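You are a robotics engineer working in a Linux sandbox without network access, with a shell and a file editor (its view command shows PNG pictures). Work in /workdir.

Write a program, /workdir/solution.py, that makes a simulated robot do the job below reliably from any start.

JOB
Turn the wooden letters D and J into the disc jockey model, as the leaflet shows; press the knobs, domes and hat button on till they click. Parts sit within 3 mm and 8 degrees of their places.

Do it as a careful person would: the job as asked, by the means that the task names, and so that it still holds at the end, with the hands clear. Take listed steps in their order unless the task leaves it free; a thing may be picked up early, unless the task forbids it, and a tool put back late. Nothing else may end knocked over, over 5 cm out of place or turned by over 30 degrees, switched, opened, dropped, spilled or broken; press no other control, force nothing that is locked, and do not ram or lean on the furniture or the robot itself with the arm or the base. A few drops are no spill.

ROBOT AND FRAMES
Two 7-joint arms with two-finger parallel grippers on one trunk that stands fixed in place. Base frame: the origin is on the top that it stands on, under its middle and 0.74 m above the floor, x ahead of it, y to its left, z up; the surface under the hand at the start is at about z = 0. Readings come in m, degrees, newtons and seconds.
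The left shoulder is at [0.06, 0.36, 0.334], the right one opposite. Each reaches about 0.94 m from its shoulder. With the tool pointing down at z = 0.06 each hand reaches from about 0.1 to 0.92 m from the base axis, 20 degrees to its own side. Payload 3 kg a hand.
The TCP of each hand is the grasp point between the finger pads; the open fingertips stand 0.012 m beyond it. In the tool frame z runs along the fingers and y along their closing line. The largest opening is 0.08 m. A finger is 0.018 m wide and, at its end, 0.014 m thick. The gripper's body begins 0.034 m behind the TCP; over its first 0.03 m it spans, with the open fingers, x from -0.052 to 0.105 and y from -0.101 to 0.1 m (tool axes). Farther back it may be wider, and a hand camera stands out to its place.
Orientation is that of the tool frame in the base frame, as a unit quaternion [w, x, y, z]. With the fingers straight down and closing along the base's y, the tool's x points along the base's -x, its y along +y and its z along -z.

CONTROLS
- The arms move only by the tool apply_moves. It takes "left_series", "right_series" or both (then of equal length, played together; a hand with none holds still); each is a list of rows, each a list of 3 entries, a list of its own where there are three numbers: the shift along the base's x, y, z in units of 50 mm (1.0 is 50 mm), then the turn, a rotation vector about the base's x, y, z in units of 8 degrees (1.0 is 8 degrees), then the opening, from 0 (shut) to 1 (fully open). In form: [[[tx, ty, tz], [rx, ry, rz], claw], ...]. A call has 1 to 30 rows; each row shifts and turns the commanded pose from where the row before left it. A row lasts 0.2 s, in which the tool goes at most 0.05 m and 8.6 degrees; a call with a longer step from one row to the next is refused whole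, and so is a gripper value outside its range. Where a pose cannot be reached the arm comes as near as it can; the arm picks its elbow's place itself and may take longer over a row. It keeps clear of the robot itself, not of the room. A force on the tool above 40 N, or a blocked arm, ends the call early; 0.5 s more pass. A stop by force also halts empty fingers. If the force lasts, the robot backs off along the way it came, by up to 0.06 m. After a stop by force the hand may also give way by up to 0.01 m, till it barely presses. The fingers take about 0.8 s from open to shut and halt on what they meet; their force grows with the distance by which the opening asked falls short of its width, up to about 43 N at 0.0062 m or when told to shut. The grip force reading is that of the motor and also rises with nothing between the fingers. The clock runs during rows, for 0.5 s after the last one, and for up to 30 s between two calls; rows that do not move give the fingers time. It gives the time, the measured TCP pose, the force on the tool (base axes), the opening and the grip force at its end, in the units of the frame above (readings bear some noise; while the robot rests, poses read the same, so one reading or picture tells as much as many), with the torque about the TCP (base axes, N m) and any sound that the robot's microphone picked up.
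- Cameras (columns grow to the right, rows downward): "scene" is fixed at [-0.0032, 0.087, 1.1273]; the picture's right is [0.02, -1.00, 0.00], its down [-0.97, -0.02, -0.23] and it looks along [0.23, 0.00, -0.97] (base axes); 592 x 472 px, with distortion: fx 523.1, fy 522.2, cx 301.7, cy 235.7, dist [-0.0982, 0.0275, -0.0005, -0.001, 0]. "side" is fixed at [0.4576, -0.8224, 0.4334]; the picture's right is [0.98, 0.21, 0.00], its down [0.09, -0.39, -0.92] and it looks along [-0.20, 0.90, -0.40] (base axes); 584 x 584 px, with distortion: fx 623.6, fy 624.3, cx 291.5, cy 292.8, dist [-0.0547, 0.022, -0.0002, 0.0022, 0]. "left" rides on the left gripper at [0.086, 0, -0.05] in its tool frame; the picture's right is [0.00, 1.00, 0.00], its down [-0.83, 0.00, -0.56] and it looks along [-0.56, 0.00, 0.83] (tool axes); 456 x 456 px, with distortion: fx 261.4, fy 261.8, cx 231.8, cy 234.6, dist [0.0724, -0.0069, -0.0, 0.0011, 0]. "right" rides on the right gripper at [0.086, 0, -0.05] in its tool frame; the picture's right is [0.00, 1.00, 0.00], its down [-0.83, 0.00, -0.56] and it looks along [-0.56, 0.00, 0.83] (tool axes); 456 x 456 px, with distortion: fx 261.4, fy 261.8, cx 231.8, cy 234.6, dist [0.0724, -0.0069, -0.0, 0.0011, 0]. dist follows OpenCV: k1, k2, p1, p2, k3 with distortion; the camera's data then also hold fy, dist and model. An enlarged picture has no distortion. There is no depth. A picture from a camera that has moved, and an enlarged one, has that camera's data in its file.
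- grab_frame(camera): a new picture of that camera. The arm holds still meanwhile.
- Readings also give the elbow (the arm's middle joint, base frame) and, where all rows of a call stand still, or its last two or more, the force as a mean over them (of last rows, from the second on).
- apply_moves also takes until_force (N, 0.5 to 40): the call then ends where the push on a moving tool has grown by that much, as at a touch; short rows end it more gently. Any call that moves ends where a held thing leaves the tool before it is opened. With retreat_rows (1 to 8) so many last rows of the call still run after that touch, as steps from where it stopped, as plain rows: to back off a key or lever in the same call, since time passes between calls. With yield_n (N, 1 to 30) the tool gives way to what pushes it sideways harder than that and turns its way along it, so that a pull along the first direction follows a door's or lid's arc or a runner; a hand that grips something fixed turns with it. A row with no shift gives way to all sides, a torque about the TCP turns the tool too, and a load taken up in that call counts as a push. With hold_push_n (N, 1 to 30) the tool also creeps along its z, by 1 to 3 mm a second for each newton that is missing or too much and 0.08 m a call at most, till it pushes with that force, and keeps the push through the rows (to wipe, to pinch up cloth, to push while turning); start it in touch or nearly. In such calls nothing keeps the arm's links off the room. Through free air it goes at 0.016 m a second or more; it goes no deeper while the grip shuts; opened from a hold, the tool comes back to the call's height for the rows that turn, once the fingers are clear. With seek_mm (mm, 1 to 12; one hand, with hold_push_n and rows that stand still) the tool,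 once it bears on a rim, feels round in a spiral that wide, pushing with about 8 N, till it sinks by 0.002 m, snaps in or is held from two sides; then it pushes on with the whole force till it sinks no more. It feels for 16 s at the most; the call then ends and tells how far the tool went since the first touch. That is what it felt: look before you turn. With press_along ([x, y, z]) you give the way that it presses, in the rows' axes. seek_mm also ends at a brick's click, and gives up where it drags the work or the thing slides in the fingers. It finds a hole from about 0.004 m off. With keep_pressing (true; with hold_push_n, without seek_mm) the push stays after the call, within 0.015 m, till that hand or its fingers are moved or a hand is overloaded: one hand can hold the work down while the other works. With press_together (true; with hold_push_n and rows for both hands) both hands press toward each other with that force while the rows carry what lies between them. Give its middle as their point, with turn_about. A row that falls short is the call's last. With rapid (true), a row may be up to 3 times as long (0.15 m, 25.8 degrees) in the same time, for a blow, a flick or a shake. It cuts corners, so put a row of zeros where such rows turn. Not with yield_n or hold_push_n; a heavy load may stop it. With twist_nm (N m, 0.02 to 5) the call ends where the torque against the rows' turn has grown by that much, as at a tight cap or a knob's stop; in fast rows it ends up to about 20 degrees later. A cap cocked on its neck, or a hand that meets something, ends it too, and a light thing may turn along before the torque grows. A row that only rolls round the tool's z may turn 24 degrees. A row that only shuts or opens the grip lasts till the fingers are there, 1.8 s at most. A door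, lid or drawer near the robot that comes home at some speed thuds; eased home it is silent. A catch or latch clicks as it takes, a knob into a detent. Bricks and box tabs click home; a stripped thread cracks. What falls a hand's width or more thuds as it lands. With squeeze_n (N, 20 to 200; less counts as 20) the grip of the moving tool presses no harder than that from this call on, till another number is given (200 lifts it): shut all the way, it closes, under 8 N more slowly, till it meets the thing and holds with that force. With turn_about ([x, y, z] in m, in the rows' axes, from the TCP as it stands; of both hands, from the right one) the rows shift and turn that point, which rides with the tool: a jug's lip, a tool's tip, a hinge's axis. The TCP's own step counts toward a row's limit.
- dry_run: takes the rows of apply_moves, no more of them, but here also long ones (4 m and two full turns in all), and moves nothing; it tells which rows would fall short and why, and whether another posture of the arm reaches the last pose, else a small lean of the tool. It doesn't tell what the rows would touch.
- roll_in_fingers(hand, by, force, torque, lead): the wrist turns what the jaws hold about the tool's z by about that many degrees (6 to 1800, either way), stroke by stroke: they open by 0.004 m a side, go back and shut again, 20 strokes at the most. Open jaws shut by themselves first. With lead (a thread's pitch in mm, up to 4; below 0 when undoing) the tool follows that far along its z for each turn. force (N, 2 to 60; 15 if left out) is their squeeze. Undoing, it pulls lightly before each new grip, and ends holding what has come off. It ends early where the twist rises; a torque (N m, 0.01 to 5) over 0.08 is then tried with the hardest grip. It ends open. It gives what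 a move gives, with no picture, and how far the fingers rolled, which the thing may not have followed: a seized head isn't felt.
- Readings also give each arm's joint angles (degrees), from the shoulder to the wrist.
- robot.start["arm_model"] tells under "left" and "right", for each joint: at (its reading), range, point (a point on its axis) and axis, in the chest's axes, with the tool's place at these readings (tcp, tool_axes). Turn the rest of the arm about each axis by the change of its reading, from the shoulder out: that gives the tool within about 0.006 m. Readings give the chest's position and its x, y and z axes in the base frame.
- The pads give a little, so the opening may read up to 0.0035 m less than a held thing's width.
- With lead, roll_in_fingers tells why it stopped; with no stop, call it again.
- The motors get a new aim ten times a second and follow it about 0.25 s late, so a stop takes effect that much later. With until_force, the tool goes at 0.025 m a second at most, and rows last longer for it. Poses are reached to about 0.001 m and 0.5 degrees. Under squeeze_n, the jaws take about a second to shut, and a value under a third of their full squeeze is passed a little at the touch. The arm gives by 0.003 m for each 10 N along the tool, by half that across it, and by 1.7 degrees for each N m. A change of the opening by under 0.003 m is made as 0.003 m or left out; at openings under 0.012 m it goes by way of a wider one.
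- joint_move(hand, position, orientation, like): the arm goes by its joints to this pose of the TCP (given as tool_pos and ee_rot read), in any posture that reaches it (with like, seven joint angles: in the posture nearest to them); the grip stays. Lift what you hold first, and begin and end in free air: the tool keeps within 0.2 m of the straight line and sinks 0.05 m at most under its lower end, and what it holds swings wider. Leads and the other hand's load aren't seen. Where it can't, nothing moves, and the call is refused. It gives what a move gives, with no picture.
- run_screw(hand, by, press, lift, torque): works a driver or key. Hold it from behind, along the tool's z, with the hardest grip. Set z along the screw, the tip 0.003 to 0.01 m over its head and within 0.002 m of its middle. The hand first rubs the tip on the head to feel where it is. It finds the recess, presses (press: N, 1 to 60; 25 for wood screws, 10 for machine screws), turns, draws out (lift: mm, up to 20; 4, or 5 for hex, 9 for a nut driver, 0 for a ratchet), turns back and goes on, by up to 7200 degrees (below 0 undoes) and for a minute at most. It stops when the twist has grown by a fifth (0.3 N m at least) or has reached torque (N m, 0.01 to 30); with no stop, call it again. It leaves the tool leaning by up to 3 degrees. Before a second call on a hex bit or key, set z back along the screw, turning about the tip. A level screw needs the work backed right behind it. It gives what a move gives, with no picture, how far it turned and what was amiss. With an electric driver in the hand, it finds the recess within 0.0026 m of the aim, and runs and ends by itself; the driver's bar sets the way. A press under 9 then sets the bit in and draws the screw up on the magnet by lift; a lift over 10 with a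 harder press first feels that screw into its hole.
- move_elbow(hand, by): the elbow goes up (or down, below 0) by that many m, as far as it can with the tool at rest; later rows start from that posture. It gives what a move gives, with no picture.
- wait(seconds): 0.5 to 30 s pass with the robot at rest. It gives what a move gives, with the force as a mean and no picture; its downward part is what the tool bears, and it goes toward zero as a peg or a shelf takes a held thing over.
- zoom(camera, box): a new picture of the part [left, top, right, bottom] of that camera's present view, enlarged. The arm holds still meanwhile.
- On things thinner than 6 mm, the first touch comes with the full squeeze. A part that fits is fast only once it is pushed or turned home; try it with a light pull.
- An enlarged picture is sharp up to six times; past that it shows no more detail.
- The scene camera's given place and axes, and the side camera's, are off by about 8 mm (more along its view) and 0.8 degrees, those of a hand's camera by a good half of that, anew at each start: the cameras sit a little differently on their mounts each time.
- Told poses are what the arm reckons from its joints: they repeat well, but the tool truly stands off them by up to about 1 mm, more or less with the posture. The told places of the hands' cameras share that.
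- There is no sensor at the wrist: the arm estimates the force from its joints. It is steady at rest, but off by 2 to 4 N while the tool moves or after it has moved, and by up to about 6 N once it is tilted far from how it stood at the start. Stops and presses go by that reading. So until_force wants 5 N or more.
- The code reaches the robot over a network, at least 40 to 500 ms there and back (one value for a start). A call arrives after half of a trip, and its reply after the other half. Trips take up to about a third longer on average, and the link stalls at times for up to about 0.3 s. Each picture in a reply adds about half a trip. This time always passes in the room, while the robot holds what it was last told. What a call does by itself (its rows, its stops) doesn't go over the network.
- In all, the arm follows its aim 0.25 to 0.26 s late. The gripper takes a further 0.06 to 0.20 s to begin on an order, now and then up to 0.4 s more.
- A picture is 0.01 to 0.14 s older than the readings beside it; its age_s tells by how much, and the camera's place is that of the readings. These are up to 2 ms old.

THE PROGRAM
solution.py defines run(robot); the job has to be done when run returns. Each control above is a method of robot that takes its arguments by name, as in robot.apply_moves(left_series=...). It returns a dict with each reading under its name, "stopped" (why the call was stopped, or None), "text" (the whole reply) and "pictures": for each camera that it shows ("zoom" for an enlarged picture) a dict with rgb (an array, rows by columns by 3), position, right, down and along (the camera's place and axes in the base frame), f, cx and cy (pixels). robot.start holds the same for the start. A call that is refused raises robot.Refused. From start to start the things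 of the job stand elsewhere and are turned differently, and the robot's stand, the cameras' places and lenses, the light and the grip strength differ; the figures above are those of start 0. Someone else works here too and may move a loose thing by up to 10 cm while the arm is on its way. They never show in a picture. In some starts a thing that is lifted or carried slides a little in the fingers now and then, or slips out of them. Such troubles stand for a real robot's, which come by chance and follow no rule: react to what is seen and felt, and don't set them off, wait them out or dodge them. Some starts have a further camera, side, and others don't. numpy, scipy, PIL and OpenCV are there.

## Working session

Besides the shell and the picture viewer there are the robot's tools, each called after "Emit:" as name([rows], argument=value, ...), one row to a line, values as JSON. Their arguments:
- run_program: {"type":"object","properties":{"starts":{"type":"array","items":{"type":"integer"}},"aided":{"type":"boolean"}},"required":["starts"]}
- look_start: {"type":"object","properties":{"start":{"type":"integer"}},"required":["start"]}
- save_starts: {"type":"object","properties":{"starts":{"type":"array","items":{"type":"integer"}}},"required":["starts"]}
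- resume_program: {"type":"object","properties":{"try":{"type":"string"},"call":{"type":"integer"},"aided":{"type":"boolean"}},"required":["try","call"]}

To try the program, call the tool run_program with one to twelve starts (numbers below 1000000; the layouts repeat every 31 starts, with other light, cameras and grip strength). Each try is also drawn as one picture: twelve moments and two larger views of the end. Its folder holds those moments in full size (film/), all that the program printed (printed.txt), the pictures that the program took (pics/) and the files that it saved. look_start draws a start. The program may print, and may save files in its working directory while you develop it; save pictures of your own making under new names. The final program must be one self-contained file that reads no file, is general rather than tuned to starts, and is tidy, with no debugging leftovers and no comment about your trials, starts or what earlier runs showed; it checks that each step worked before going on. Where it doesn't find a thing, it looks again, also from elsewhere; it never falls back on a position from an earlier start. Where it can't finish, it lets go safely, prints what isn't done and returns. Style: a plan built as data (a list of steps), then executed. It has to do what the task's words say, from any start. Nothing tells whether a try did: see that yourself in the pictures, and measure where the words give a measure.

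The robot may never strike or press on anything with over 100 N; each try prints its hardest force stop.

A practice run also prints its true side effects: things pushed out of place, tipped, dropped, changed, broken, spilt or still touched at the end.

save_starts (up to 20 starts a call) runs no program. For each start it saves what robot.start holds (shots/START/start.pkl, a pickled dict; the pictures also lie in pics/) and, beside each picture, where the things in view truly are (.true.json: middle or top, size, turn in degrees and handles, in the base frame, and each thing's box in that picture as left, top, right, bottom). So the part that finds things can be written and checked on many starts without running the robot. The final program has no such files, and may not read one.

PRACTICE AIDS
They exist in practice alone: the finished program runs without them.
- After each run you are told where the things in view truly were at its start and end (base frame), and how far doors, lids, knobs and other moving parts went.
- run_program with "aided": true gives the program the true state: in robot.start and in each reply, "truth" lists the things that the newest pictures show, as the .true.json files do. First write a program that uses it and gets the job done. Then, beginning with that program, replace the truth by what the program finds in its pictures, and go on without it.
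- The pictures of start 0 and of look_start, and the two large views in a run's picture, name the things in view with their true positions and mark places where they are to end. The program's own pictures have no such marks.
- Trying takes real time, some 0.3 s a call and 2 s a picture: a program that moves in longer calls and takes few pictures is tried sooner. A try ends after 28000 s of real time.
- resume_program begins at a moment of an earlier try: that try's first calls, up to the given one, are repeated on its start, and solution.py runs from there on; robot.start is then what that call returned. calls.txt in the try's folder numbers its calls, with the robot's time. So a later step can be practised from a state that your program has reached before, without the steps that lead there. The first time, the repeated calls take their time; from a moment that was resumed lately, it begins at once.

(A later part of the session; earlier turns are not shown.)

```bash
cd /workdir && wc -l src/*.py && cat src/10_geometry.py src/25_kit.py
```

```text
   108 src/10_geometry.py
    50 src/15_colours.py
   168 src/20_shapes.py
   184 src/25_kit.py
   121 src/30_arm.py
   181 src/35_space.py
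   206 src/40_edges.py
    85 src/45_fit.py
    82 src/55_room.py
    85 src/57_hull.py
   141 src/58_search.py
   248 src/60_hand.py
   228 src/65_reach.py
   245 src/70_cell.py
    41 src/75_plan.py
    43 src/78_moves.py
  2216 total
import itertools
from dataclasses import dataclass, field
from functools import cached_property, lru_cache

import cv2
import numpy as np
from scipy import ndimage
from scipy.spatial import ConvexHull, cKDTree
from scipy.spatial.transform import Rotation

cv2.setNumThreads(0)

MM = 0.001
DEG = np.pi / 180
UP = np.array([0.0, 0.0, 1.0])


# ----------------------------------------------------------------------------
# Frames
# ----------------------------------------------------------------------------

def frame(rot=None, pos=None):
    """A 4 x 4 pose (or a stack of them) from a rotation and a position."""
    rot = np.eye(3) if rot is None else np.asarray(rot, float)
    pos = np.zeros(3) if pos is None else np.asarray(pos, float)
    out = np.zeros(np.broadcast_shapes(rot.shape[:-2], pos.shape[:-1]) + (4, 4))
    out[..., :3, :3], out[..., :3, 3], out[..., 3, 3] = rot, pos, 1
    return out


def turn(axis, angle):
    """Rotation matrices about the x (0), y (1) or z (2) axis."""
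    angle = np.asarray(angle, float)
    i, j = (axis + 1) % 3, (axis + 2) % 3
    out = np.zeros(angle.shape + (3, 3))
    out[..., axis, axis] = 1
    out[..., i, i] = out[..., j, j] = np.cos(angle)
    out[..., j, i] = np.sin(angle)
    out[..., i, j] = -out[..., j, i]
    return out


def inverse(pose):
    rot = np.swapaxes(pose[..., :3, :3], -1, -2)
    return frame(rot, -(rot @ pose[..., :3, 3:])[..., 0])


def carry(pose, points):
    """Points taken through a pose, or through each of a stack of poses."""
    points = np.asarray(points, float)
    if points.ndim == 1:
        return pose[..., :3, :3] @ points + pose[..., :3, 3]
    return points @ np.swapaxes(pose[..., :3, :3], -1, -2) + pose[..., None, :3, 3]


def shifted(pose, by):
    return frame(pos=by) @ pose


def rot_of(vector):
    return Rotation.from_rotvec(vector).as_matrix()


def vector_of(rot):
    return Rotation.from_matrix(rot).as_rotvec()


def dot(a, b):
    return np.einsum('...i,...i->...', a, b)


def norm(v):
    return np.sqrt(dot(v, v))


def unit(v):
    v = np.asarray(v, float)
    return v / np.maximum(norm(v), 1e-12)[..., None]


def angle_between(a, b):
    return np.arccos(np.clip(dot(unit(a), unit(b)), -1, 1))


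def rot_onto(a, b):
    """The least rotation that takes direction a to direction b."""
    axis = np.cross(unit(a), unit(b))
    if norm(axis) < 1e-9:
        axis = np.cross(a, [0.6, 0.8, 0.0] if abs(unit(a)[2]) > 0.5 else UP)
    return rot_of(unit(axis) * angle_between(a, b))


def gap(a, b):
    """Distance and angle between two poses."""
    cosine = (np.sum(a[..., :3, :3] * b[..., :3, :3], (-1, -2)) - 1) / 2
    return norm(a[..., :3, 3] - b[..., :3, 3]), np.arccos(np.clip(cosine, -1, 1))


def between(a, b, share):
    rot = rot_of(vector_of(b[:3, :3] @ a[:3, :3].T) * share) @ a[:3, :3]
    return frame(rot, a[:3, 3] + share * (b[:3, 3] - a[:3, 3]))


def box_distance(points, low, high):
    """Signed distance from points to a box that lies along the axes."""
    out = np.maximum(low - points, points - high)
    return norm(np.maximum(out, 0)) + np.minimum(np.maximum.reduce(list(np.moveaxis(out, -1, 0))), 0)


# ----------------------------------------------------------------------------
# The kit. A part's frame lies in the mouth of its socket, with z up and -y to the front.
# ----------------------------------------------------------------------------

ROUND = 24
X, Y, Z = np.eye(3)
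STAGE_TOP = 18


@dataclass(eq=False)
class Kind:
    """A sort of thing: its look, how many turns about z leave it the same, and where fingers can pinch it."""
    pieces: list
    turns: int = 1
    pinches: list = ()  # (closing axis, width, places), in millimetres
    label: str = None   # the colour of a small mark that gives it away

    @cached_property
    def shape(self):
        return Shape(self.pieces)

    @cached_property
    def volume(self):
        return sum(ConvexHull(points * MM).volume for colour, points in self.pieces if colour == self.pieces[0][0])

    @property
    def colour(self):
        return COLOUR_INDEX[self.pieces[0][0]]

    @property
    def symmetries(self):
        return frame(turn(2, np.arange(self.turns) * 2 * np.pi / self.turns))

    @cached_property
    def rests(self):
        """The poses in which it lies firmly on a level top, with its weight over the origin; the most upright first."""
        grid = self.shape.low + np.ptp(self.shape.corners, axis=0) * (np.argwhere(np.ones((15, 15, 15))) + 0.5) / 15
        middle = grid[self.shape.depth(grid) < 0].mean(0)
        corners, found = self.shape.corners - middle, []
        hull = ConvexHull(corners)
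        a, b, c = corners[hull.simplices].transpose(1, 0, 2)
        for x, y, z in hull.equations[np.argsort(-norm(np.cross(b - a, c - a))), :3]:
            rot = rot_onto((0, np.hypot(x, y), z) if self.turns == ROUND else (x, y, z), -UP)
            if all(rot[2] @ other[2, :3] < np.cos(8 * DEG) for other in found):
                local = corners @ rot.T
                height = -local[:, 2].min()
                foot = local[local[:, 2] < 0.35 * MM - height, :2]
                if len(foot) > 2 and ConvexHull(foot, qhull_options='QJ').equations[:, 2].max() < -0.12 * height:
                    found.append(frame(rot, height * UP - rot @ middle))
        return np.array(sorted(found, key=lambda pose: -pose[2, 2]))


@dataclass(eq=False)
class Body:
    kind: Kind
    pose: np.ndarray
    step: object = None  # the step of the plan that has put it in its place

    @property
    def shape(self):
        return self.kind.shape

    @cached_property
    def centre(self):
        return carry(self.pose, self.shape.centre)

    @property
    def cloud(self):
        return carry(self.pose, self.shape.cloud)

    def moved(self, by):
        return Body(self.kind, by @ self.pose, self.step)

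    def move(self, by):
        self.pose, self.centre = by @ self.pose, carry(by, self.centre)


def painted(colour, *pieces):
    return [(colour, piece) for piece in pieces]


def both_sides(piece, by=(0, 0, 0)):
    return [(piece + by) * [side, 1, 1] for side in (1, -1)]


def round_socket(radius):
    return painted('hole', patch(radius + 1.1, 0, -1))


def slot(width, depth):
    return painted('hole', slab(width + 2.2, depth + 2.2, (-0.03, 0)))


def round_rod(start, end, share, degrees):
    """Pinches on a rod of 10 mm, turned round it by so many degrees."""
    start, end = np.array(start, float), np.array(end, float)
    ring = rot_of(np.outer(np.array(degrees) * DEG, unit(end - start))) @ unit(np.cross(end - start, UP))
    return [(axis, 10, [start + share * (end - start)]) for axis in ring]


def cone(radius, z, rim, dot):
    return [(colour, upright(patch(r, 0, layer) + (0, z, 0), -20))
            for colour, r, layer in (('grey', radius, 1), ('black', radius - rim, 2), ('grey', dot, 3))]


def letter_j():
    bend = np.linspace(180, 270, 7)
    outer = [(-23, 27)] + arc((-9, 14), 14, bend) + arc((9, 14), 14, bend + 90) + [(23, 45)]
    inner = [(-11, 27)] + arc((-6, 18), 5, bend) + arc((6, 18), 5, bend + 90) + [(11, 45)]
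    return band(outer, inner, 20) + [block((-14, 23), (-10, 10), (45, 54))]


def letter_d():
    bend = np.linspace(0, 180, 17)
    outer, inner = arc((0, 8.8), (26, 25.9), bend), arc((0, 10), (14.1, 15.1), bend)
    return band(outer, inner, 20) + [prism([(-26, 0), (26, 0), outer[0], inner[0], inner[-1], outer[-1]], 20)]


def headband():
    outer = [(34, -42)] + arc((0, -25.7), (34, 34.3), np.linspace(0, 77, 9))
    inner = [(28.5, -42)] + arc((0, -25.7), (28.5, 28.7), np.linspace(0, 75, 9))
    cup = lathe([(11, 28.5), (13, 30.5), (13, 37.5), (10, 40.5)], 24)[:, ::-1] - 50 * Z
    return [half for piece in band(outer, inner, 12) + [cup] for half in both_sides(piece)]


def toy_arm(path):
    return (painted('green', slab(16, 18, (0, 13))) + painted('wood', *limb(path, 5), ball(path[-1], 6))
            + slot(7, 7))


REACHING_PATH = [(-3.4, -11.2, 6), (-14, -26, 6), (-15.2, -48, 6)]
RAISED_PATH = [(10.9, 0, 7), (22.8, 0, 9.7), (24.9, 0, 12.4), (24, 0, 38)]

STAGE_PEGS = Kind(painted('wood', *both_sides(peg(3, STAGE_TOP, 11, 1), (43, -42, 0)),
                          *(tenon(18, 8, STAGE_TOP, 10.2, 1.1) + (x, y, 0) for x, y in ((-96, 30), (0, 24), (96, 30)))))
STAGE = Kind(painted('wood', slab(250, 160, (0, STAGE_TOP))) + STAGE_PEGS.pieces)
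LEG = Kind(painted('white', lathe([(12, 0), (12, 39)])) + painted('wood', peg(3, 39, 21.5, 1.2)) + round_socket(3),
           ROUND, [(X, 24, [(0, 0, z) for z in (30, 20, 10)])])
DESK = Kind(painted('yellow', slab(136, 54, (0, 9.7))) + painted('wood', tenon(8, 18, 9.7, 7.2, 1.2))
            + painted('hole', *both_sides(patch(3.25, 9.7), 43 * X), *both_sides(patch(4.2, 0, -1), 43 * X)),
            2, [(Y, 54, [(x, 0, 6) for x in (0, 20, 45)]), (Z, 10, [(58, 0, 5), (20, 18, 5), (20, -18, 5)])])
RECORD = Kind(painted('black', lathe([(21, 0), (21, 9)], 48)) + painted('yellow', patch(8.1, 9))
              + painted('black', patch(4.5, 9, 2)), ROUND, [(X, 42, [(0, 0, 6)]), (Z, 9, [(14, 0, 4.5)])], 'yellow')
MIXER = Kind(painted('purple', slab(28, 48, (0, 14)))
             + painted('wood', *(peg(2.5, 14, 7, 1) + y * Y for y in (-13, 13))) + slot(8, 18),
             2, [(Y, 48, [(0, 0, 7)]), (X, 28, [(0, 0, 7), (0, 14, 7)])])
KNOB = Kind(painted('orange', lathe([(7, 0), (7, 13.5), (5.5, 15)])) + round_socket(2.5),
            ROUND, [(X, 14, [(0, 0, 9), (0, 0, 5)])])
TROUSERS = Kind(painted('blue', slab(38, 24, (0, 46))) + painted('wood', tenon(18, 8, 46, 10, 1.2)) + slot(18, 8)
                + painted('white', *(shoe for y in (-12, 12) for shoe in both_sides(upright(np.vstack(
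                    [patch(3, 0) + (x, 4, 0) for x in (4.5, 15)]), y)))),
                2, [(X, 38, [(0, 0, z) for z in (36, 23, 10)]),
                    (Y, 24, [(x, 0, z) for x in (0, 10) for z in (36, 23, 10)]), (Z, 56, [(0, 0, 28)])])
SHIRT = Kind(painted('green', prism([(19, 0), (36, 17), (36, 24), (-36, 24), (-36, 17), (-19, 0)], 24),
                     slab(35, 24, (24, 39)))
             + painted('wood', tenon(14, 8, 39, 9, 1.1), *both_sides(tenon(7, 7, 24, 10, 1.1), 27 * X)) + slot(18, 8),
             2, [(Y, 24, [(0, 0, 30), (0, 0, 19), (0, 0, 8), (22, 0, 16)]), (X, 72, [(0, 0, 20.5)]),
                 (Z, 48, [(0, 0, 24)])])
REACHING_ARM = Kind(toy_arm(REACHING_PATH), 1, [(X, 16, [(0, 1, 7)]), (Z, 13, [(0, 1, 6.5)])]
                    + round_rod(*REACHING_PATH[:2], 0.45, (0, 15, -15))
                    + round_rod(*REACHING_PATH[1:], 0.45, (0, 15, -15, 30, -30, 68, -72, 90)))
RAISED_ARM = Kind(toy_arm(RAISED_PATH), 1, [(Y, 18, [(0, 0, 7), (3, 0, 7)]), (Z, 13, [(-2, 0, 6.5)])]
                  + round_rod(*RAISED_PATH[2:], 0.5, (0, 76, 104, 90, 60, 120, 30, 150)))
HEAD = Kind(painted('orange', *letter_j()) + painted('wood', tenon(14, 8, 54, 7, 1.2)) + slot(14, 8), 1,
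            [(Y, 20, [(0, 0, 49), (16, 0, 47), (17, 0, 30), (0, 0, 7), (-16, 0, 17)]), (X, 46, [(0, 0, 20)]),
             (X, 12, [(17, 0, 33)]), (Z, 61, [(0, 0, 30.5)])])
HAT = Kind(painted('red', *letter_d()) + painted('wood', tenon(7, 7, 34, 9, 1), peg(2.5, 43, 7, 1)) + slot(14, 8), 2,
           [(Y, 20, [(0, 0, 29), (18, 0, 16), (0, 0, 5)]), (X, 52, [(0, 0, 5)])])
HEADPHONES = Kind(painted('teal', slab(18, 16, (0, 8.7)), *headband()) + painted('hole', slab(7.6, 7.6, (-0.03, 8.73))),
                  2, [(Y, 16, [(0, 0, 4.5)]), (X, 68, [(0, 0, -28)]), (Y, 12, [(22, 0, -3.5), (31, 0, -26)]),
                      (X, 5.5, [(31.2, 0, -27)]),
                      (unit(X + Z), 6, [(22, 0, -3.5)]), (X, 12, [(34.5, 0, -50)]), (Y, 26, [(34, 0, -50)])])
BUTTON = Kind(painted('white', lathe([(7.5, 0), (7.5, 11.5), (6, 13)])) + round_socket(2.5),
              ROUND, [(X, 15, [(0, 0, 7)])])
SPEAKER = Kind(painted('black', slab(44, 40, (0, 62))) + painted('wood', peg(3, 62, 8, 1.2)) + slot(18, 8)
               + cone(16.1, 21, 2.3, 4.9) + cone(7.8, 47, 1.1, 2.4),
               1, [(axis, width, [(0, 0, z) for z in (50, 31, 12)]) for axis, width in ((X, 44), (Y, 40))])
DOME = Kind(painted('pink', lathe([(12, 0), (12, 13.4), (10.8, 18.5), (9, 21.2), (6.1, 24)]))
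            + round_socket(3), ROUND, [(X, 24, [(0, 0, 8)])])

FINGER = Kind(painted('black', block((-8.8, 8.8), (0, 9.5), (-5.8, 9.5)))
              + painted('white', block((-8.8, 8.8), (9.5, 14.4), (-5.8, 9.5)), np.vstack(
                  [block((-8.4, 8.4), (8.2, 15.8), (-5.8,)), block((-12.2, 12.2), (20.5, 28.5), (-30,))])))
```

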